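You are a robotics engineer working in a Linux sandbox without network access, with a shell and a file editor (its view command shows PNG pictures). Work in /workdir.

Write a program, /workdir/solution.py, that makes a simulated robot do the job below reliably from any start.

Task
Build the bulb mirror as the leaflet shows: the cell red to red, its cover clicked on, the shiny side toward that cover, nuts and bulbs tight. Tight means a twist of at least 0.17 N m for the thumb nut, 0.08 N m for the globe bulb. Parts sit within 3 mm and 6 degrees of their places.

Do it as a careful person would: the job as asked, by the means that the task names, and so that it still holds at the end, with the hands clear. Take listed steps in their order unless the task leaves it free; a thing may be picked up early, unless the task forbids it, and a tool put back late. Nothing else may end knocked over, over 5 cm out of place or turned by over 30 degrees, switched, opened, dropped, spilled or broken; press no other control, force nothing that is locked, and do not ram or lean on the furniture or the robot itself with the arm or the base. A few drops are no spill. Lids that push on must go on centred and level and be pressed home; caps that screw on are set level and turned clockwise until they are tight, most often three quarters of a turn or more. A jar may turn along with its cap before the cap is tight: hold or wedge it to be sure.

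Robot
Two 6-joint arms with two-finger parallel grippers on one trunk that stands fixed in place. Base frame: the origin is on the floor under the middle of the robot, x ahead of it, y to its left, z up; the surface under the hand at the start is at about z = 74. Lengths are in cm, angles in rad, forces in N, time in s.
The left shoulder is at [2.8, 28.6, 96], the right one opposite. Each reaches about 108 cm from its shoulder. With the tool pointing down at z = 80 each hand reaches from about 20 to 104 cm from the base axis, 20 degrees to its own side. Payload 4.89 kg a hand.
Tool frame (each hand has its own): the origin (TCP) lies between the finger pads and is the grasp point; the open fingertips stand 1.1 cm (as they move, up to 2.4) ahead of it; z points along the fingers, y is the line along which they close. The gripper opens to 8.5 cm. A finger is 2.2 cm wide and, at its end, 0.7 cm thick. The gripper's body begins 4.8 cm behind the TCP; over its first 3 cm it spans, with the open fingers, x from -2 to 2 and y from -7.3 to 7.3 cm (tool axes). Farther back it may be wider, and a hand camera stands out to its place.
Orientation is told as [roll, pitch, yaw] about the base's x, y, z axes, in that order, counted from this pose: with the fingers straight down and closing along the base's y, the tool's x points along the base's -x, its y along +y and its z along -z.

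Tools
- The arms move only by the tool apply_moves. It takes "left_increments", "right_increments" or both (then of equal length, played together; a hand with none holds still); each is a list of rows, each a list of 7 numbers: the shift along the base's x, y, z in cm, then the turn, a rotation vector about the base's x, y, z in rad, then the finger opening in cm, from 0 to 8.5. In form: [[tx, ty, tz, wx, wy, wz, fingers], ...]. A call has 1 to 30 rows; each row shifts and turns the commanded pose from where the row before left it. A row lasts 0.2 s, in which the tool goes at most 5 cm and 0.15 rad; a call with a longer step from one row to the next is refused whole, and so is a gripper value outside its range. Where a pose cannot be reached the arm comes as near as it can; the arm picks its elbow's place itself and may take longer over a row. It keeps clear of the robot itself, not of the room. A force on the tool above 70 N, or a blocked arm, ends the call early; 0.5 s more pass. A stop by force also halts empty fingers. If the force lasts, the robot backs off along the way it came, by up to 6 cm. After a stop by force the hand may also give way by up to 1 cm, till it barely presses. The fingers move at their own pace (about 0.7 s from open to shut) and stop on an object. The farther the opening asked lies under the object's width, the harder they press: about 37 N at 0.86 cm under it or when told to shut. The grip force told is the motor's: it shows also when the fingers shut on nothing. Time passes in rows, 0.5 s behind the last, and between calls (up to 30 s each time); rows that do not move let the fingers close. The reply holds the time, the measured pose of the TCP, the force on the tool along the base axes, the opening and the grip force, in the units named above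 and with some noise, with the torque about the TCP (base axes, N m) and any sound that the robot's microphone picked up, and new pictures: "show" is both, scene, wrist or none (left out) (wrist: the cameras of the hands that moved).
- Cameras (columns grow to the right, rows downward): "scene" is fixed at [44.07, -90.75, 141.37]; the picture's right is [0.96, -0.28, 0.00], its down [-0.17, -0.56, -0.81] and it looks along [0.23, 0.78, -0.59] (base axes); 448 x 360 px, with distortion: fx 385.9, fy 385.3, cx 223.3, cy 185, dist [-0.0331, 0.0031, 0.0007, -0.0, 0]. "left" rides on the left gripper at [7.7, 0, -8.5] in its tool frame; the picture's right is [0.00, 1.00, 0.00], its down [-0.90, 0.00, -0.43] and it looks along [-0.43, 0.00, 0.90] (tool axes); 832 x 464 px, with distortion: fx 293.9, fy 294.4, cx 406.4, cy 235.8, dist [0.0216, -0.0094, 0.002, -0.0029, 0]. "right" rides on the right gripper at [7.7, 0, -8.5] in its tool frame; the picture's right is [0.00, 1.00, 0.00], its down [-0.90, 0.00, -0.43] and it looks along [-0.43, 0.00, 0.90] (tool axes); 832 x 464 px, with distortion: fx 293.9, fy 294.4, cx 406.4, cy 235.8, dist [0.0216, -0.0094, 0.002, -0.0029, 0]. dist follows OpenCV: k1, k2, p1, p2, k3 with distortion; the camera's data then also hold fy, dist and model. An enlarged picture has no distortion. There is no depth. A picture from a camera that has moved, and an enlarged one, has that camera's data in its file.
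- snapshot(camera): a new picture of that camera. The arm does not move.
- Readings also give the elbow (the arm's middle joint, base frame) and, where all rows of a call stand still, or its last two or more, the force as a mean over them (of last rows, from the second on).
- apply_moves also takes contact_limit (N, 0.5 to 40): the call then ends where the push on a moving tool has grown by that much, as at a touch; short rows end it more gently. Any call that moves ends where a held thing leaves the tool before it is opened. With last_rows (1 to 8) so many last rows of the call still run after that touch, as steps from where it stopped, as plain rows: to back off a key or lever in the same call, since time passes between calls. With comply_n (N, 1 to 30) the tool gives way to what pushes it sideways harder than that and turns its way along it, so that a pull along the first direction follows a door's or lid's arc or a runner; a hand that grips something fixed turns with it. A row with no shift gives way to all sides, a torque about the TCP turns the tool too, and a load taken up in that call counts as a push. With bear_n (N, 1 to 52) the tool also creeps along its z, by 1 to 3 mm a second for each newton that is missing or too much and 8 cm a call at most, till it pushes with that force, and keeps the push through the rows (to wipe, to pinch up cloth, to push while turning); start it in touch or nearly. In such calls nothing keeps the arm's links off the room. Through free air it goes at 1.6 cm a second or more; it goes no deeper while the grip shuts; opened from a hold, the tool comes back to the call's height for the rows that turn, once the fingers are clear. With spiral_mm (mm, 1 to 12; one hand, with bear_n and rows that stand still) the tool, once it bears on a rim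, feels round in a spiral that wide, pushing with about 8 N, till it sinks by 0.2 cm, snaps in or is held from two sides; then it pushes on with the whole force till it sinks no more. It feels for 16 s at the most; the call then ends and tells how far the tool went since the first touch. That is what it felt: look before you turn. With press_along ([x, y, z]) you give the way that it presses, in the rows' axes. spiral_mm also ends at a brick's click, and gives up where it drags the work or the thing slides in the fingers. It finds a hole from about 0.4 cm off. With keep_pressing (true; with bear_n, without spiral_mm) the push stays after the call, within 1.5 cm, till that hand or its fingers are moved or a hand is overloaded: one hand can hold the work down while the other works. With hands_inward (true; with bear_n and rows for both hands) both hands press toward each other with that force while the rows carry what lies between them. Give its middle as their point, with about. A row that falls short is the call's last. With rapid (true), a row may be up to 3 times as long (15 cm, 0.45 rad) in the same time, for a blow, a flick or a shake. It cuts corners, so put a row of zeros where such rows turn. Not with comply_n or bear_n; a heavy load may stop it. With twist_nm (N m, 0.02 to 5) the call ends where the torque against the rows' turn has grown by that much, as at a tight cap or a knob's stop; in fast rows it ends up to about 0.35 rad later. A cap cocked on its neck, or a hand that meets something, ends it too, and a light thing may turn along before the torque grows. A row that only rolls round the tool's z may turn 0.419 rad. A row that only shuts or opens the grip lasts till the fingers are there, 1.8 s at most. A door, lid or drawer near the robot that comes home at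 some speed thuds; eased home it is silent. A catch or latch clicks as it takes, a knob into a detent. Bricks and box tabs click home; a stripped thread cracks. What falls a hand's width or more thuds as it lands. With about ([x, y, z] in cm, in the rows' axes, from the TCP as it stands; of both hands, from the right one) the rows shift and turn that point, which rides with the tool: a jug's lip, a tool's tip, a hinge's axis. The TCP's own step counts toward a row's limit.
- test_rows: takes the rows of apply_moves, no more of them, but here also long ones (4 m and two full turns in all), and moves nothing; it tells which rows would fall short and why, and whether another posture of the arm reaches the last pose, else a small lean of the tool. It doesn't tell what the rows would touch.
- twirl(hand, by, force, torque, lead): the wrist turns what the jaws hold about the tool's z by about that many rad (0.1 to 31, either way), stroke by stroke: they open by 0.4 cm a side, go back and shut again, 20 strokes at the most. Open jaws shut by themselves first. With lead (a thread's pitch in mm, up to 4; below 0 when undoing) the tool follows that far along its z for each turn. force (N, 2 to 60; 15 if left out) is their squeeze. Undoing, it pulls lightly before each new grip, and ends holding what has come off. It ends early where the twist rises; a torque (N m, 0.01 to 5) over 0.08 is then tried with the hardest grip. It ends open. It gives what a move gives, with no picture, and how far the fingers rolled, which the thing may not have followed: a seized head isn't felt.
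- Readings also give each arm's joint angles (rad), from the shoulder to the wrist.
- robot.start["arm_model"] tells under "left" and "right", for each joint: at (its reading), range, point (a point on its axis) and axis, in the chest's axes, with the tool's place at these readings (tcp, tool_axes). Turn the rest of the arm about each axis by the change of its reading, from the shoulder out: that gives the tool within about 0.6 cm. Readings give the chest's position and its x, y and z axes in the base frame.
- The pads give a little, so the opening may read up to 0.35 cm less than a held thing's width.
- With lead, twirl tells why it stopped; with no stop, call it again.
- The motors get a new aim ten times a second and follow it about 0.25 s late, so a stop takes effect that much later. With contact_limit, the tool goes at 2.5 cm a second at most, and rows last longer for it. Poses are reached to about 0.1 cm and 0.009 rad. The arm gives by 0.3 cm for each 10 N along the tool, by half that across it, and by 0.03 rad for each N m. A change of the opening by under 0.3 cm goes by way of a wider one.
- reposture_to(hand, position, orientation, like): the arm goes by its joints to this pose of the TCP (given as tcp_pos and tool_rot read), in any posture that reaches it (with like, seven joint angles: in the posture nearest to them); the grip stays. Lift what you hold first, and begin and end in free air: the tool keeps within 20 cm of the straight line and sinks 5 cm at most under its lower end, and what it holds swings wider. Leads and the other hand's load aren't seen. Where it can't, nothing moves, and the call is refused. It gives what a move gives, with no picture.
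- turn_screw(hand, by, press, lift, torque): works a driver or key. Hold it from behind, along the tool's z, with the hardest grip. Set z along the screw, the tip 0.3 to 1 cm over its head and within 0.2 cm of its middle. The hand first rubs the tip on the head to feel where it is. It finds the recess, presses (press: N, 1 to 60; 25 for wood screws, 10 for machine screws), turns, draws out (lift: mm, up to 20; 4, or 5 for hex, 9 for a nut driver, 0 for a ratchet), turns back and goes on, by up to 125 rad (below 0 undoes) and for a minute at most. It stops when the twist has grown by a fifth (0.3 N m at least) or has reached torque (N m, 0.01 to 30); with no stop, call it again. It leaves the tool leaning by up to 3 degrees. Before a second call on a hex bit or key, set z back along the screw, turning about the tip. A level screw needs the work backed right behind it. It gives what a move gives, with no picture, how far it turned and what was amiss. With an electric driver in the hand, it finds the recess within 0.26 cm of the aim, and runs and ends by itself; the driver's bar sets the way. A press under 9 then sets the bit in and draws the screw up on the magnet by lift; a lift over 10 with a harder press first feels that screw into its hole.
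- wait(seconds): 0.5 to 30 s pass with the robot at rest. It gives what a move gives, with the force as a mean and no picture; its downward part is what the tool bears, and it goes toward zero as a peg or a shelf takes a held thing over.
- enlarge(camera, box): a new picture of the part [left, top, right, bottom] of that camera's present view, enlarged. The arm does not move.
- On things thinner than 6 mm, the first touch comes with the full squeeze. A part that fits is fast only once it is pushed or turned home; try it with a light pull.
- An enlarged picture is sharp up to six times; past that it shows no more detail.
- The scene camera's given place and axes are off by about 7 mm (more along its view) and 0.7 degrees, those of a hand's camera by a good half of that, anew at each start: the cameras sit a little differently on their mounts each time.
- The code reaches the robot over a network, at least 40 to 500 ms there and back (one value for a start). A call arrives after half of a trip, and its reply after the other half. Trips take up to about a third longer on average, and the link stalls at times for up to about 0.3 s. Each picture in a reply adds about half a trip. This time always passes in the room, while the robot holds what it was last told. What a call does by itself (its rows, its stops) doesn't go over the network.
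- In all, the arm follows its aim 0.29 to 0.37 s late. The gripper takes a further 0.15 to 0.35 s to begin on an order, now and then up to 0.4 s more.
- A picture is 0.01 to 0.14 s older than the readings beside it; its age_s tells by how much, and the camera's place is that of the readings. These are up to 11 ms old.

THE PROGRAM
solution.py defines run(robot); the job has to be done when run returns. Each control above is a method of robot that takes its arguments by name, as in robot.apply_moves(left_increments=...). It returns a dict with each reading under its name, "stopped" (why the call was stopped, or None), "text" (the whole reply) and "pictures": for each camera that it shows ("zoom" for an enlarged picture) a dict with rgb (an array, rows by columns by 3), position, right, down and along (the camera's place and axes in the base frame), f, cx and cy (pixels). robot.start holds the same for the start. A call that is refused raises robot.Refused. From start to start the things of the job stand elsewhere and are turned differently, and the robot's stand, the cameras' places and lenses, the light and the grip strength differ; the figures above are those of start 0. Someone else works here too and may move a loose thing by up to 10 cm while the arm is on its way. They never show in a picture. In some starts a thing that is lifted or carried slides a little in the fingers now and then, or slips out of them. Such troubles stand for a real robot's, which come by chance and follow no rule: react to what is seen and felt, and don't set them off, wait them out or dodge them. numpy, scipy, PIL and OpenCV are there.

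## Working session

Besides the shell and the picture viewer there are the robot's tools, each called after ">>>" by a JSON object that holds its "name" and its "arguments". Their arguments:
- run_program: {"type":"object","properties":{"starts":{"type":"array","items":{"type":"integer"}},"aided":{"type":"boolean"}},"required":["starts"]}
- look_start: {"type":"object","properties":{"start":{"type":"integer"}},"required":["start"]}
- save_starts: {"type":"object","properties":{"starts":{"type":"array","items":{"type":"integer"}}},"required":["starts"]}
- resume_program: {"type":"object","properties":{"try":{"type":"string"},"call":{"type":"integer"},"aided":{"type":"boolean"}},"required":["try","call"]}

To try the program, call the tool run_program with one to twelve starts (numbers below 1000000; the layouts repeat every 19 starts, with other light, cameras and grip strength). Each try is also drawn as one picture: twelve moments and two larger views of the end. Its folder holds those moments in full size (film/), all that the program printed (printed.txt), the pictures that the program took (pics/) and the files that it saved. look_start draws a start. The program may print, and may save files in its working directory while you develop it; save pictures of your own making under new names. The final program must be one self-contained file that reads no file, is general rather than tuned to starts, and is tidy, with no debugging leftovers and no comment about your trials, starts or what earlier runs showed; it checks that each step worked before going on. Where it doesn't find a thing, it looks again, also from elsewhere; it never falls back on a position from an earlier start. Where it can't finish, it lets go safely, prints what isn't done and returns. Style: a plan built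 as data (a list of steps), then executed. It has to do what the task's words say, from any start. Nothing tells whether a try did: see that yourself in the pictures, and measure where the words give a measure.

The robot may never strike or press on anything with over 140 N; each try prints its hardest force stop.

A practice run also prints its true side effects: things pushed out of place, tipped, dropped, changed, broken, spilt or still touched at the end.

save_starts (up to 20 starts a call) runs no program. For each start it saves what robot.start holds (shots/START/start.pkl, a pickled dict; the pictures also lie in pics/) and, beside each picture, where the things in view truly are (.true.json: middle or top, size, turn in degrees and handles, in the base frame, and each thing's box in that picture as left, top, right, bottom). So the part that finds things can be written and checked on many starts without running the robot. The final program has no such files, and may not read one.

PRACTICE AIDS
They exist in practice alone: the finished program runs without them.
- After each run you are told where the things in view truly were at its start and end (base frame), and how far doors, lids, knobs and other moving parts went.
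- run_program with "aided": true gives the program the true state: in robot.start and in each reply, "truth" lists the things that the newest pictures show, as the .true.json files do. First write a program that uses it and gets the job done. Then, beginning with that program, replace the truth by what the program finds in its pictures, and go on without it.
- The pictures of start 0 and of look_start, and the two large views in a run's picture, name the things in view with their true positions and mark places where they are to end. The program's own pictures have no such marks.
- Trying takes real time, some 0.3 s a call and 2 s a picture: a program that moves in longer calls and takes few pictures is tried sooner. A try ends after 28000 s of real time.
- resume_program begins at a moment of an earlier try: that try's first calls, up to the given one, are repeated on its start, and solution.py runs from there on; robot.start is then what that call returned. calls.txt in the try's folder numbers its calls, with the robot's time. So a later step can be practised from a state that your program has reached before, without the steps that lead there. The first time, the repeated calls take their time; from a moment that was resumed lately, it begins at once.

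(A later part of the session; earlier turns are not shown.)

```bash
cd /workdir; cat src/d_vision.py
```

```text
# ---------------------------------------------------------------- pictures
# Ranges of log(red / green), log(blue / green) and log(green), all relative to the table top.
COLOURS = {
    "table": ((-0.06, 0.05), (-0.06, 0.07), (-1.0, 0.6)),
    "tray": ((-0.08, 0.06), (0.11, 0.32), (-1.0, 0.6)),
    "ground": ((-0.08, 0.06), (-0.06, 0.32), (-1.3, 0.6)),
    "white": ((0.07, 0.18), (0.05, 0.14), (0.05, 2.0)),
    "paper": ((0.07, 0.22), (0.03, 0.15), (-0.4, 2.0)),
    "cream": ((0.08, 0.18), (-0.02, 0.075), (-0.2, 2.0)),
    "milky": ((0.07, 0.18), (-0.02, 0.12), (-0.2, 2.0)),
    "pink": ((0.21, 0.6), (0.09, 0.27), (-1.8, 1.0)),
    "teal": ((-2.5, -0.2), (0.0, 0.35), (-1.3, 0.5)),
    "red": ((0.55, 4.0), (-0.05, 0.45), (-3.0, 0.3)),
    "brass": ((0.05, 0.6), (-1.8, -0.13), (-1.5, 1.0)),
    "copper": ((0.2, 0.7), (-0.15, 0.09), (-1.6, 0.6)),
    "dark": ((0.05, 0.35), (0.03, 0.25), (-3.0, -0.4)),
    "shiny": ((-3.0, 4.0), (-3.0, 3.0), (-0.45, 2.0)),
}
SOFTNESS = (0.04, 0.04, 0.25)


def tones(image):
    logs = np.log(cv2.GaussianBlur(image, (0, 0), 0.8) + 6)
    return np.stack([logs[..., 0] - logs[..., 1], logs[..., 2] - logs[..., 1], logs[..., 1]], -1)


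@dataclass
class Camera:
    """What is learnt about a hand's camera: how it really sits, and how it sees the table's colour."""
    correction: np.ndarray = field(default_factory=lambda: np.eye(4))
    table_tone: np.ndarray = field(default_factory=lambda: np.zeros(3))

    def balance(self, views):
        ground = lattice(np.arange(45, 90, 1.5), np.arange(-55, 55, 1.5), [TABLE])
        seen = np.vstack([view.sample(tones(view.image), ground)[view.sees(ground)] for view in views])
        guesses = seen[::len(seen) // 200 + 1]
        like = norm(seen[None, :, :2] - guesses[:, None, :2]) < 0.03
        self.table_tone = np.median(seen[like[like.sum(1).argmax()]], 0)


class View:
    """A picture, its camera's place, and the parts of the robot that may be in it."""

    def __init__(self, picture, camera, robot):
        left, _, right = np.linalg.svd(np.array([picture["right"], picture["down"], picture["along"]], float).T)
        self.told, self.camera, self.robot = frame(picture["position"], left @ right), camera, robot
        self.focal = np.array([picture["f"], picture.get("fy", picture["f"])], float)
        self.centre = np.array([picture["cx"], picture["cy"]], float) - 0.5
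        self.distortion = picture.get("dist")
        self.rgb = picture["rgb"]
        self.size = np.array(self.rgb.shape[1::-1])
        self.cache = {}

    @property
    def pose(self):
        return self.told @ self.camera.correction

    @property
    def eye(self):
        return self.pose[:3, 3]

    @property
    def image(self):
        return self.level(0)

    def level(self, halvings):
        if halvings not in self.cache:
            self.cache[halvings] = cv2.pyrDown(self.level(halvings - 1)) if halvings else self.rgb.astype(np.float32)
        return self.cache[halvings]

    def project(self, points):
        pose = self.pose
        local = (points - pose[:3, 3]) @ pose[:3, :3]
        flat = local[..., :2] / np.maximum(local[..., 2:], 0.05)
        if self.distortion is not None:
            k1, k2, p1, p2, k3 = self.distortion
            x, y, square = flat[..., 0], flat[..., 1], np.minimum((flat * flat).sum(-1), 4)
            gain = 1 + square * (k1 + square * (k2 + square * k3))
            flat = np.stack([x * gain + 2 * p1 * x * y + p2 * (square + 2 * x * x),
                             y * gain + 2 * p2 * x * y + p1 * (square + 2 * y * y)], -1)
        return flat * self.focal + self.centre

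    def frames(self, pixels, margin=0):
        return ((pixels >= margin) & (pixels <= self.size - 1 - margin)).all(-1)

    def index(self, pixels):
        whole = np.clip(pixels + 0.5, 0, self.size - 1).astype(int)
        return whole[..., 1], whole[..., 0]

    def sample(self, image, points):
        return image[self.index(self.project(points))]

    def sees(self, points):
        return self.frames(self.project(points)) & ~self.robot.hides(points, self.eye, 0.1)

    def colour(self, name):
        """How well each pixel fits a colour, from 0 to 255."""
        if name not in self.cache:
            low, high = np.array(COLOURS[name], np.float32).T
            tone = tones(self.image) - self.camera.table_tone.astype(np.float32)
            inside = (np.minimum(tone - low, high - tone) / np.float32(SOFTNESS)).min(-1)
            self.cache[name] = (255 * np.clip(0.5 + inside, 0, 1)).astype(np.uint8)
        return self.cache[name]

    def free_of(self, solids):
        """The pixels that none of the solids covers."""
        pixels = lattice(np.arange(0, self.size[0], 4), np.arange(0, self.size[1], 4))
        ends = carry(self.pose, 70 * np.c_[(pixels - self.centre) / self.focal, np.ones(len(pixels))])
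        covered = np.concatenate([solids.hides(part, self.eye, 0.25) for part in np.array_split(ends, 26)])
        coarse = covered.reshape(-1, (self.size[1] + 3) // 4).T
        return ~np.kron(coarse, np.ones((4, 4), bool))[:self.size[1], :self.size[0]]

    def forget(self):
        self.cache.clear()


def visible_edges(view, things, others):
    """The things' edges that show in a view, past each other, the other things and the robot."""
    eye, found = view.eye, []
    for thing in things:
        points, ways, out, outer = thing.kind.model.outline(carry(inverse(thing.pose), eye))
        axes = thing.pose[:3, :3].T
        found.append((carry(thing.pose, points), ways @ axes, out @ axes, outer))
    columns = [np.concatenate(column) for column in zip(*found)]
    keep = np.flatnonzero(view.frames(view.project(columns[0]), 5))
    for solids, grow in ((view.robot, 0.12), (solids_of(things), -0.03), (others, 0.06)):
        keep = keep[~solids.hides(columns[0][keep], eye, grow)]
    return [column[keep] for column in columns]


@dataclass
class Edges:
    """Model edges in one view, and how far outward of them (cm) the picture's edges lie."""
    points: np.ndarray
    out: np.ndarray
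    outer: np.ndarray
    miss: np.ndarray
    found: np.ndarray
    pixel: float

    def slopes(self, pivot):
        """How the edges move outward with a shift and a turn in the pivot's axes."""
        axes = pivot[:3, :3]
        return np.hstack([self.out @ axes, np.cross(self.points - pivot[:3, 3], self.out) @ axes])

    @property
    def weight(self):
        return min(1, 40 / (len(self.miss) + 1)) / (0.015 ** 2 + (0.5 * self.pixel) ** 2)

    @property
    def matched(self):
        return self.found & (np.abs(self.miss) < 0.03 + 1.1 * self.pixel)


def measure_edges(view, things, others, reach):
    """Looks for an edge in the picture across each model edge, up to reach cm to either side."""
    points, ways, out, outer = visible_edges(view, things, others)
    if len(points) < 5:
        return Edges(points[:0], out[:0], outer[:0], np.zeros(0), np.zeros(0, bool), 1.0)
    pixels = view.project(points)
    along = unit(view.project(points + 0.01 * ways) - pixels)
    across = along[:, ::-1] * [1, -1]
    scale = ((view.project(points + 0.01 * out) - pixels) * across).sum(1) / 0.01
    across, scale = across * np.sign(scale)[:, None], np.maximum(np.abs(scale), 1)
    span = max(2.5, reach * np.median(scale))
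    halvings = int(np.clip(np.ceil(np.log2(span / 9)), 0, 3))
    span /= 2 ** halvings
    steps = np.arange(-np.ceil(span) - 3, np.ceil(span) + 3.1, 0.5)
    line = pixels[:, None] / 2 ** halvings + steps[:, None] * across[:, None]
    profile = sum(cv2.remap(view.level(halvings), (line + side * along[:, None]).astype(np.float32), None, cv2.INTER_CUBIC,
                            borderMode=cv2.BORDER_REPLICATE) for side in (-1.5, 0, 1.5)) / 3
    slope = 2 * norm(gaussian_filter1d(profile, 1.7, axis=1, order=1))
    inner = slope[:, 1:-1]
    peaks = (inner > slope[:, :-2]) & (inner >= slope[:, 2:]) & (np.abs(steps[1:-1]) <= span) & (inner > 3.5)
    best = (peaks * np.sqrt(inner) * np.exp(-0.5 * (steps[1:-1] / (0.7 * span)) ** 2)).argmax(1) + 1
    before, top, after = (slope[np.arange(len(best)), best + k] for k in (-1, 0, 1))
    place = steps[best] + np.clip(0.25 * (before - after) / np.minimum(before - 2 * top + after, -1e-6), -0.25, 0.25)
    return Edges(points, out, outer, place * 2 ** halvings / scale, peaks.any(1), 1 / np.median(scale))


def robust_step(measured, slopes, spread, so_far, reach):
    """The change that best lays the model edges on the measured ones, given how far it may spread.

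    Each picture may also show its silhouettes a little fat or thin."""
    count = len(spread)
    slopes = np.vstack([np.hstack([part, np.outer(edges.outer, np.arange(len(measured)) == k)])
                        for k, (edges, part) in enumerate(zip(measured, slopes))])
    miss = np.concatenate([edges.miss for edges in measured])
    weight = np.concatenate([edges.weight * edges.found for edges in measured])
    width = np.concatenate([np.full(len(edges.miss), max(0.25 * reach, 0.8 * edges.pixel)) for edges in measured])
    prior = 1 / np.r_[spread, [0.01 + 0.3 * edges.pixel for edges in measured]] ** 2
    so_far, step = np.r_[so_far, np.zeros(len(measured))], np.zeros(len(prior))
    for _ in range(6):
        trusted = slopes.T * (weight / (1 + ((miss - slopes @ step) / width) ** 2))
        step = np.linalg.solve(trusted @ slopes + np.diag(prior), trusted @ miss - prior * so_far)
    return step[:count]


def edge_tally(things, views, others):
    """How many of the things' visible edges the pictures bear out, and how many there are; sharp views count more."""
    measured = [measure_edges(view, things, others, 0.1) for view in views]
    return sum(np.array([edges.matched.sum(), len(edges.miss)]) * min(1, 0.04 / edges.pixel) for edges in measured)


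def colour_share(things, views, others):
    """How well the things' colours show where they should."""
    votes = []
    for view, thing in product(views, things):
        model = thing.kind.model
        points, normals = carry(thing.pose, model.spots[:, :3]), model.spots[:, 3:] @ thing.pose[:3, :3].T
        shown = view.sees(points) & (~normals.any(1) | ((normals * unit(view.eye - points)).sum(1) > 0.15))
        for solids in (others, solids_of(other for other in things if other is not thing)):
            shown &= ~solids.hides(points, view.eye, -0.1)
        for name in set(model.colours[shown]):
            votes += list(view.sample(view.colour(name), points[shown & (model.colours == name)]) / 255)
    return (sum(votes) + 0.5) / (len(votes) + 1)


@dataclass
class Fit:
    change: np.ndarray
    matched: float = 0.0
    shown: float = 0.0
    colour: float = 0.0

    @property
    def edges(self):
        return self.matched / (self.shown + 3)

    @property
    def score(self):
        return self.edges + 0.4 * self.colour

    @property
    def good(self):
        return self.edges > 0.5 and self.colour > 0.35


def ranked(readings):
    """(fit, ...) readings in the order of how much they explain; the first is given the benefit of the doubt."""
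    most = max((reading[0].shown for reading in readings), default=0) + 1
    merit = [(1.7 * found.matched - found.shown) / most + 0.6 * found.colour + 0.03 * (k == 0)
             for k, (found, *_) in enumerate(readings)]
    return [readings[k] for k in np.argsort(merit)[::-1]]


def fit(things, views, others, pivot, spread, reach=0.4, tries=1):
    """Finds the rigid change that lays the things' edges on the pictures.

    spread tells how far they may shift and turn in the pivot's axes. Further tries start elsewhere in it."""
    dice, best = np.random.default_rng(0), None
    for attempt in range(tries):
        state, now = dice.normal(size=6) * spread * (attempt > 0), reach
        for shrink in (1, 0.7, 0.6, 0.6, 0.6, 1):
            now = max(0.08, now * shrink)
            there = pivot @ twist(state)
            measured = [measure_edges(view, moved(things, there @ inverse(pivot)), others, now) for view in views]
            for edges in measured if now > 0.25 else ():
                edges.found &= edges.outer | ~edges.outer.any()
            slopes = [edges.slopes(frame(there[:3, 3], pivot[:3, :3])) for edges in measured]
            step = robust_step(measured, slopes, spread, state, now)
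            state = np.r_[state[:3] + step[:3], rotvec(rot(step[3:]) @ rot(state[3:]))]
        change = pivot @ twist(state) @ inverse(pivot)
        placed = moved(things, change)
        found = Fit(change, *edge_tally(placed, views, others), colour_share(placed, views, others))
        if best is None or found.score > best.score + 0.01:
            best = found
        if best.edges > 0.8 and best.good:
            break
    return best


ON_TABLE = np.array([0.5, 0.5, 0.003, 3e-4, 3e-4, 0.04])
LOOSE = np.array([0.4, 0.4, 0.4, 0.12, 0.12, 0.2])
MOUNTING = np.array([0.3, 0.3, 0.6, 0.008, 0.008, 0.008])


def calibrate(foot, views, others, reaches):
    """Adjusts the foot's place and the cameras' mountings together, till all views agree."""
    cameras = list({id(view.camera): view.camera for view in views}.values())
    for reach in reaches:
        pivot = frame(foot.pose[:3, 3])
        measured = [measure_edges(view, [foot], others, reach) for view in views]
        slopes = [np.hstack([edges.slopes(pivot)] + [-edges.slopes(view.pose) * (view.camera is camera) for camera in cameras])
                  for view, edges in zip(views, measured)]
        so_far = np.concatenate([np.zeros(6)] + [np.r_[c.correction[:3, 3], rotvec(c.correction)] for c in cameras])
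        spread = np.concatenate([ON_TABLE * [1, 1, 0.01, 0.01, 0.01, 1]] + [MOUNTING] * len(cameras))
        step = robust_step(measured, slopes, spread, so_far, reach).reshape(-1, 6)
        foot.pose = pivot @ twist(step[0]) @ inverse(pivot) @ foot.pose
        for camera, change in zip(cameras, step[1:]):
            camera.correction = camera.correction @ twist(change)


class Atlas:
    """Maps of where, at any height over a stretch of the table, the views agree on a colour."""

    def __init__(self, views, low, high, step=0.5):
        self.views, self.step = views, step
        self.xs, self.ys = (np.arange(low[k], high[k], step) for k in (0, 1))
        self.grid = np.stack(np.meshgrid(self.xs, self.ys, [0], indexing="ij"), -1)[:, :, 0]
        self.clear = [view.free_of(view.robot) for view in views]
        self.pixels, self.covers = {}, {}

    def unexplained(self, colour, known):
        """For each view, the pixels whose colour is not that of a known thing."""
        masks = list(self.clear)
        for thing in known:
            if thing.kind in (LEAFLET, PANEL) or colour in thing.kind.model.colours or (
                    colour in ("cream", "paper") and "white" in thing.kind.model.colours):
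                if thing not in self.covers:
                    self.covers[thing] = [view.free_of(solids_of([thing])) for view in self.views]
                masks = [mask & free for mask, free in zip(masks, self.covers[thing])]
        return masks

    def layer(self, colour, height, masks):
        if height not in self.pixels:
            spots = [view.project(self.grid + height * EZ) for view in self.views]
            self.pixels[height] = [(np.ravel_multi_index(view.index(at), view.size[::-1]).astype(np.int32), view.frames(at))
                                   for view, at in zip(self.views, spots)]
        votes, voters = 0, 0.3
        for view, mask, (index, framed) in zip(self.views, masks, self.pixels[height]):
            counts = framed & mask.ravel()[index]
            votes, voters = votes + counts * view.colour(colour).ravel()[index].astype(np.float32), voters + counts
        return (votes / voters / 255).astype(np.float32)

    def search(self, things, known, turns, count, apart=2.0):
        """The best places for things that stand together around the origin, as (score, shift and turn)."""
        points = np.vstack([carry(thing.pose, thing.kind.model.spots[:, :3]) for thing in things])
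        colours = np.concatenate([thing.kind.model.colours for thing in things])
        facing = np.concatenate([thing.kind.model.spots[:, 3:] @ thing.pose[2, :3] for thing in things]) > -0.5
        points, colours = points[facing], colours[facing]
        if "ground" not in colours:
            skin = things[0].skin()
            skin = skin[skin[:, 2] < points[:, 2].max() + 2]
            margin = 0.4 + 0.15 * np.ptp(skin[:, 2])
            low, high = skin.min(0) - margin, skin.max(0) + margin
            around = circle(20) / np.abs(circle(20)).max(1, keepdims=True) * (high - low) / 2 + (low + high) / 2
            around[:, 2] = np.percentile(points[:, 2], 90)
            points, colours = np.vstack([points, around]), np.append(colours, ["ground"] * len(around))
        shares = np.where(colours == "ground", 1 / (colours == "ground").sum(), 1 / (colours != "ground").sum())
        masks = {name: self.unexplained(name, known) for name in set(colours)}
        keys = [(name, round(height / 0.7) * 0.7) for name, height in zip(colours, points[:, 2])]
        border = int(norm(points[:, :2]).max() / self.step) + 2
        layers = {key: np.pad(self.layer(*key, masks[key[0]]), border) for key in set(keys)}
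        rows, columns = self.grid.shape[:2]
        best, best_turn = np.zeros((rows, columns), np.float32), np.zeros((rows, columns))
        for turn in turns:
            cells = border + np.round(carry(turned(EZ, turn), points)[:, :2] / self.step).astype(int)
            inside, outside = np.zeros((2, rows, columns), np.float32)
            for key, share, (i, j) in zip(keys, shares.astype(np.float32), cells):
                total = outside if key[0] == "ground" else inside
                total += share * layers[key][i:i + rows, j:j + columns]
            score = inside * (0.1 + 0.9 * outside)
            best_turn[score > best] = turn
            best = np.maximum(best, score)
        found = []
        for _ in range(count):
            i, j = np.unravel_index(best.argmax(), best.shape)
            found.append((float(best[i, j]), frame(self.grid[i, j]) @ turned(EZ, best_turn[i, j])))
            best[norm(self.grid - self.grid[i, j]) < apart] = 0
        return found


def lying(kind, rest, floor):
    """The pose of a thing that lies in a given way at a given height, with its middle over the origin."""
    thing = Thing(kind, rest)
    lowest = 0 if kind is LEAFLET else thing.skin()[:, 2].min()
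    return shifted(rest, [-thing.middle[0], -thing.middle[1], floor - lowest])


def best_reading(kind, pose, views, others, spread, reach=0.4, tries=1, fallen=False):
    """Fits a thing from a first guess, also turned in the ways that look nearly the same: (fit, pose)."""
    found, guesses = [], [pose @ turn for turn in kind.mistakable + kind.overturned * fallen]
    if fallen and kind is BULB:
        turns = [UPRIGHT] + [turn @ kind.rests[1] for turn in ANY_SPIN]
        guesses += [frame(carry(pose, GLOBE)) @ turn @ frame(-GLOBE) for turn in turns]
    for guess in guesses:
        thing = Thing(kind, guess)
        result = fit([thing], views, others, frame(thing.middle), spread, reach, max(1, tries // len(guesses)))
        found.append((result, result.change @ guess))
    return ranked(found)[0]
```

```bash
cd /workdir; cat src/e_scene.py; cat dev/dbg.py dev/hook.py dev/build.py dev/lg.sh dev/tight.sh
```

```text
# ---------------------------------------------------------------- the scene
FACING_THE_ROBOT = range(-134, -45, 4)


class Trouble(Exception):
    """A step did not go as it should; it can be tried anew."""


class Scene:
    """What is known of the table and of the things on it."""

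    def __init__(self):
        self.low, self.high = np.array([20.0, -85.0]), np.array([125.0, 85.0])
        self.furniture, self.built, self.loose = [], [], []
        self.atlas = None

    @property
    def foot(self):
        return self.built[0]

    @property
    def things(self):
        return self.furniture + self.built + self.loose

    def solids(self, without=()):
        return solids_of(thing for thing in self.things if thing not in without)

    def obstacles(self, without=()):
        """The things, the table, the unknown room beside and behind it, and the robot's trunk."""
        room, (near, right), (far, left) = Model(), self.low, self.high
        room.solid([near - 1, -150, 0], [200, 150, TABLE])
        room.solid([near - 1, left + 8, 0], [200, 150, 115])
        room.solid([near - 1, -150, 0], [200, right - 8, 115])
        room.solid([far - 1, -150, 0], [200, 150, 200])
        room.solid([-20, -30, 0], [16, 30, 110])
        return Solids([(room, UPRIGHT)] + [(thing.kind.model, thing.pose) for thing in self.things if thing not in without])

    def skyline(self, without=()):
        """The height of the tallest thing that might have been moved."""
        return max((thing.skin()[:, 2].max() for thing in self.built + self.loose if thing not in without), default=TABLE)

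    def around(self, step):
        """Points on what is built, near the seat of a step."""
        part = Thing(step.kind, self.foot.pose @ step.seat)
        points = np.vstack([thing.skin() for thing in self.built])
        return points[norm(points - part.middle) < norm(part.skin() - part.middle).max() + 7]

    def find_table(self, views):
        atlas = Atlas(views, self.low, self.high, 1.0)
        green = (atlas.layer("table", TABLE, atlas.clear) > 0.6).astype(np.uint8)
        cells = atlas.grid[cv2.morphologyEx(green, cv2.MORPH_OPEN, np.ones((5, 5))) > 0][:, :2]
        if len(cells) < 1000:
            raise Trouble("the table is not to be seen")
        self.low, self.high = cells.min(0), cells.max(0)

    def chart(self, views):
        self.atlas = Atlas(views, self.low, self.high)
        return self.atlas

    def find_furniture(self, atlas):
        """Finds the leaflet on its stand and the trays. They only matter as obstacles."""
        self.furniture = []
        for kinds, count in (([LEAFLET], 1), ([BULB_TRAY, FRAME_TRAY], 2)):
            pose, found = lying(kinds[0], kinds[0].rests[0], TABLE), []
            for score, change in atlas.search([Thing(kinds[0], pose)], [], FACING_THE_ROBOT, count, 20):
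                if score > 0.35:
                    _, place, kind = ranked([(*best_reading(kind, change @ pose, atlas.views, self.solids(), ON_TABLE, 1.0), kind)
                                             for kind in kinds])[0]
                    found.append(Thing(kind, place))
            self.furniture += found

    def find_foot(self, atlas):
        """Looks for the foot, with what is built on it; tells whether it was found."""
        built = moved(self.built, frame(TABLE * EZ) @ inverse(self.foot.pose)) if self.built else [Thing(FOOT, frame(TABLE * EZ))]
        others, found = self.solids(self.built), []
        for score, change in atlas.search(built, self.furniture, range(0, 360, 4), 3):
            for turn in FOOT.mistakable if score > 0.15 else ():
                guess = moved(built, change @ turn)
                result = fit(guess, atlas.views, others, guess[0].pose, ON_TABLE, 0.9)
                found.append((result, moved(guess, result.change)))
        result, placed = max(found, key=lambda entry: entry[0].score, default=(Fit(UPRIGHT), None))
        if result.score < 0.5:
            return False
        self.built = self.built or placed
        for thing, there in zip(self.built, placed):
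            thing.pose = there.pose
        return True

    def guesses(self, kind, atlas, count, anyhow):
        """Poses at which the colours suggest a part: lying as usual, or anyhow and also on top of the foot."""
        trays = sorted((thing for thing in self.furniture if thing.kind is not LEAFLET), key=lambda tray: tray.kind is BULB_TRAY)
        found = [(1.0, tray.pose @ turn @ PANEL_CLIPS) for turn in QUARTERS[:4 if anyhow else 1] for tray in trays if kind is PANEL]
        found += [(0.3, self.foot.pose @ step.seat) for step in PLAN[len(self.built) - 1:][:3] if anyhow and step.kind is kind]
        floors = (0.25, 2.2, 4.7) if anyhow else (0.25,)
        for rest, floor in product(kind.rests if anyhow else kind.rests[:kind.usual], floors):
            pose = lying(kind, rest, TABLE + floor)
            turns = [0] if kind.alike is ANY_SPIN and abs(rest[2, 2]) > 0.99 else range(0, 360, 5 if kind in (BAR, PANEL) else 12)
            for score, change in atlas.search([Thing(kind, pose)], self.things, turns, 2 * count + 1):
                on_foot = (np.abs(carry(inverse(self.foot.pose), change[:3, 3])[:2]) < (12, 5)).all()
                on_tray = any(np.abs(carry(inverse(tray.pose), change[:3, 3])[:2]).max() < 12 for tray in trays)
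                if score > 0.2 and (floor < 1 or on_foot):
                    found.append((score, shifted(change @ pose, (0.5 * on_tray - 0.25) * (floor < 1) * EZ)))
        return [pose for _, pose in sorted(found, key=lambda entry: -entry[0])[:3 * count + 9 * anyhow + 2]]

    def find_parts(self, kind, atlas, count, anyhow=False):
        """Adds up to count loose parts of a kind that are not known yet, and returns them."""
        others, places, found = self.solids(), [], []
        for pose in self.guesses(kind, atlas, count, anyhow):
            if anyhow or kind.usual > 1 or sum(place[0][0].edges > 0.8 for place in places) < count:
                reading = best_reading(kind, pose, atlas.views, others, LOOSE, 0.6, 5)
                part = Thing(kind, reading[1])
                if reading[0].good and part.skin()[:, 2].min() > TABLE - 0.8:
                    same = [place for place in places if norm(Thing(kind, place[0][1]).middle - part.middle) < 2.0]
                    if same:
                        same[0].append(reading)
                    else:
                        places.append([reading])
        for _, pose in ranked([ranked(place)[0] for place in places]):
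            part = Thing(kind, pose, list(atlas.views))
            apart = np.median(self.solids().distance(carry(pose, kind.model.spots[:, :3]))) > 0.2
            if len(found) < count and apart:
                found.append(part)
                self.loose.append(part)
        return found

    def free_spot(self, part, shoulder):
        """The bare stretch of table, within easy reach of a shoulder, that is farthest from everything else."""
        low, high = np.maximum(self.low + 9, (38, -48)), np.minimum(self.high - 9, (82, 48))
        spots = lattice(np.arange(low[0], high[0], 2), np.arange(low[1], high[1], 2), [TABLE + 0.4])
        room = self.solids([part]).distance(spots, 12) - 0.03 * norm(spots - part.middle)
        room -= 0.5 * np.maximum(0, norm(spots[:, :2] - shoulder[:2]) - 70)
        return spots[room.argmax()] * [1, 1, 0]


# ================================================================ development wrapper
import sys as _sys, pickle as _pickle, time as _time, traceback as _tb, os as _os, builtins as _bi
cv2.setNumThreads(1)
np.set_printoptions(precision=2, suppress=True, linewidth=250)
_D = type('D', (), dict(log=None, n=0, pic=0, dump=0, link=None, truth=[], b=None))
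_KINDS = {k.name: k for k in list(globals().values()) if isinstance(k, Kind)}
_NAMES = {'foot': 'mirror foot', 'post': 'grooved post', 'cover': 'battery cover', 'cell': 'battery cell', 'bulb': 'globe bulb', 'nut': 'thumb nut', 'panel': 'mirror panel', 'leaflet': 'mirror leaflet'}
def _log(*a): _bi.print(*a, file=_D.log, flush=True)
def print(*a):
    _log('###', *a)
    if not str(a[0]).startswith('Done'): _bi.print(f"[{_D.n}]", str(a[0])[:200])
def _where():
    return '>'.join([f.name for f in _tb.extract_stack() if not f.name.startswith(('_', '<')) and f.name not in ('run', 'perform', 'persist', 'play', 'call', 'prepare', 'put_in', 'mount', 'slide', 'rest', 'lower')][-3:])
class _P(_pickle.Pickler):
    def persistent_id(s, o):
        if isinstance(o, Kind): return ('kind', o.name)
        if isinstance(o, Hold): return ('hold', o.point, o.across, o.width, o.depths, o.cost)
        if isinstance(o, Thing): return ('thing', id(o), o.kind.name, o.pose)
        if isinstance(o, View): return ('view', o.file, o.told, o.camera.correction, o.camera.table_tone, o.focal, o.centre, o.distortion, vars(o.robot), o.side)
        if isinstance(o, Solids): return ('solids', vars(o))
        if isinstance(o, Fit): return ('fit', vars(o))
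def _dump(o):
    _D.dump += 1
    with open(f'dump/{_D.dump}.pkl', 'wb') as f: _P(f).dump(o)
    return _D.dump
_call = Link.call
def _lcall(s, control, **a):
    _D.n += 1
    r = _call(s, control, **a)
    if r.get('truth'): _D.truth = r['truth']['things'] if isinstance(r['truth'], dict) else r['truth']
    side = a.get('camera') or next((k.split('_')[0] for k in a if k.endswith('ments')), 'right')
    if control in ('snapshot', 'enlarge'):
        _log(f"{_D.n} {side[0]} {control} {a.get('box', '')} {_where()}")
    else:
        g = lambda k: r[f'{side}_{k}']
        h = [h for h in s.hands if h.side == side][0]
        _log(f"{_D.n} t{r['time_s']:.0f} {side[0]} {len(a.get(side + '_increments', []))}r { {k: v for k, v in a.items() if not k.endswith('ments')} or ''} {g('tcp_pos')} e{gap(h.pose, h.aim)[0]:.2f}/{gap(h.pose, h.aim)[1]:.3f} F{g('force')} M{g('moment')} w{g('grip_width')}/{g('finger_force')} j{g('joint angles')[6]} {_where()} {'STOP' + str(r['stopped'])[14:17] + str(r['stopped']).split(':')[-1][:24] if r['stopped'] else ''} {r.get('heard') or ''}")
    return r
Link.call = _lcall
_vf = Hand.view_from
def _view_from(s, pose, picture=None, robot=None):
    v = _vf(s, pose, picture, robot); v.side = s.side; v.file = None
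    if picture is not None:
        v.file = _os.path.abspath(f'dump/v{_D.n}.png'); cv2.imwrite(v.file, v.rgb[..., ::-1], [cv2.IMWRITE_PNG_COMPRESSION, 1])
    return v
Hand.view_from = _view_from
def _err(t):
    try: return _err2(t)
    except Exception as e: return repr(e)
def _err2(t):
    m = t.kind.model.solids; lo, hi = (m[:, 1:4] - m[:, 4:7]).min(0), (m[:, 1:4] + m[:, 4:7]).max(0); c = carry(t.pose, (lo + hi) / 2)
    tr = min([u for u in _D.truth if u['name'] == _NAMES.get(t.kind.name, t.kind.name)], key=lambda u: norm(u['centre'] - c), default=None)
    o = f"at {c} yaw {np.degrees(np.arctan2(t.pose[1, 0], t.pose[0, 0])):.1f} tilt {np.degrees(angle_between(t.pose[:3, 2], EZ)):.1f}"
    return o + (f" TRUE d{tr['centre'] - c} yaw {tr['yaw']} tilt {tr['tilt']}" if tr else '')
_fit = fit
def fit(things, views, others, pivot, spread, reach=0.4, tries=1):
    r = _fit(things, views, others, pivot, spread, reach, tries); w = _where()
    if 'find_' not in w and not (w.endswith('best_reading>fit') and r.score < 1.15 and things[0].kind in (POST, BULB)):
        k = _dump(dict(things=things, views=views, others=others, pivot=pivot, spread=spread, reach=reach, tries=tries, result=r))
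        t = moved(things, r.change)[0]
        _log(f"  FIT{k} {t.kind.name} {len(views)}v e{r.edges:.2f}({r.shown:.0f}) c{r.colour:.2f} moved {norm(t.middle - things[0].middle):.2f}/{np.degrees(norm(rotvec(r.change))):.1f} {_err(t)} {w}")
    return r
_cal = calibrate
def calibrate(foot, views, others, reaches):
    k = _dump(dict(things=[foot], views=views, others=others)); _cal(foot, views, others, reaches)
    _log(f"  CAL{k}", _err(foot), [(h.camera.correction[:3, 3], rotvec(h.camera.correction) * 100) for h in _D.b.hands], np.array([np.divide(*edge_tally([foot], [v], others)) for v in views]))
_fp = Builder.find_parts
def _find_parts(s, atlas):
    k = _dump(dict(views=atlas.views, low=s.scene.low, high=s.scene.high, furniture=s.scene.furniture, built=s.scene.built, missing=s.missing)); t0 = _time.process_time(); _fp(s, atlas)
    _log(f"  SURVEY{k} {_time.process_time() - t0:.0f}s")
    for t in s.scene.things: _log('    ', t.kind.name, _err(t))
Builder.find_parts = _find_parts
_pg = plan_grasp
def plan_grasp(scene, hands, part, targets, rise):
    g = _pg(scene, hands, part, targets, rise)
    k = _dump(dict(things=scene.things, low=scene.low, high=scene.high, part=part, targets=targets, rise=rise))
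    _log(f'  GRASP{k} {part.kind.name}', g and f'{g.hand.side} cost {g.cost:.2f} hold{part.kind.holds.index(g.hold)} open {g.opening:.1f} lean {lean(part.pose @ g.tool):.2f}/{lean(g.target @ g.tool):.2f}')
    return g
plan_grasp.__name__ = '_pg'
_fi = Builder.feel_in
def _feel_in(s, hand, seat, nudges):
    _log(f'  IN {hand.load.kind.name}', _err(hand.load)); r = _fi(s, hand, seat, nudges); _log(f'  IN -> {r} rel', carry(inverse(s.scene.foot.pose), hand.load.pose[:3, 3]) - carry(inverse(s.scene.foot.pose), seat[:3, 3])); return r
Builder.feel_in = _feel_in
_lo = Builder.lower
def _lower(s, hand, *a):
    r = _lo(s, hand, *a); _log('    part rel', carry(inverse(s.scene.foot.pose), hand.load.pose[:3, 3])); return r
Builder.lower = _lower
_bi_init = Builder.__init__
def _binit(s, robot): _bi_init(s, robot); _D.b = s
Builder.__init__ = _binit
if _os.path.exists('/workdir/dev/hook.py'): exec(open('/workdir/dev/hook.py').read())
_run = run
def run(robot):
    _D.log = open('log.txt', 'w'); _os.makedirs('dump', exist_ok=True); t0 = _time.time()
    try: _run(robot)
    except Exception:
        _log(_tb.format_exc()); _bi.print(_tb.format_exc()[-400:])
    _bi.print(f"calls {_D.n} robot {_D.b.link.reading['time_s']:.0f}s real {_time.time() - t0:.0f}s cpu {_time.process_time():.0f}s built {len(_D.b.scene.built)}")
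_tw = Hand.twisted_by
def _twisted(s, t):
    n = _D.n; r = _tw(s, t); _log(f'  TIGHT want {t:.3f} last {s.read("moment")[2]:.2f} n{_D.n - n + 1} {r}'); return r
Hand.twisted_by = _twisted
_pr = print
def print(*a):
    _pr(*a)
    if not str(a[0]).startswith('Done'):
        _D.bad = getattr(_D, 'bad', 0) + 1
        if _D.bad > 9: raise RuntimeError('too many troubles')
import glob,sys
def source(upto='z'): return ''.join(open(f).read() for f in sorted(glob.glob('/workdir/src/*.py')) if f.split('/')[-1][0]<=upto).rstrip()+'\n'
if __name__=='__main__':
    s=source()
    if len(sys.argv)>1:
        open('/workdir/dev/prog.py','w').write(s)
        s=s+'\n\n'+open(f'/workdir/dev/{sys.argv[1]}.py').read()
    open('/workdir/solution.py','w').write(s); compile(s,'solution.py','exec'); print(len(s.splitlines()),'lines')
#!/bin/bash
# lg.sh RUN from to [regex] : compact log lines
sed -n "$2,$3p" /workdir/runs/$1/log.txt | grep -E "${4:-.}" | sed -e "s/{'contact_limit': \([0-9.]*\)}/CL\1/" -e 's/ j-\?[0-9.]* / /' -e 's/stopped in row \([0-9]*\) ([a-z ]*): the force on the tool changed.*; the comm[a-z ]*/STOP\1 /' -e 's/, /,/g' | cut -c1-${5:-190}
#!/bin/bash
awk '/tighten>regrip>pinch|regrip>pinch>grip/{match($0,/w[0-9.]+\/[0-9.]+/); g=substr($0,RSTART,RLENGTH)} /run_down>roll/{if($0~/STOP/) printf "\n[run_down stop %s]", $1} /screw>tighten  *$/{match($0,/w[0-9.]+/); w=substr($0,RSTART+1,RLENGTH-1)} /tighten>regrip>roll/{printf "\n  "} /TIGHT/{printf "%d%s ", $5*100, ($6=="n1"?"":"*" substr($6,2)); if($7=="True") printf "OK(%s,%s)", $3,g} /### Done/{if(NR>380) printf " %s", $0}' /workdir/runs/$1/log.txt; echo
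```

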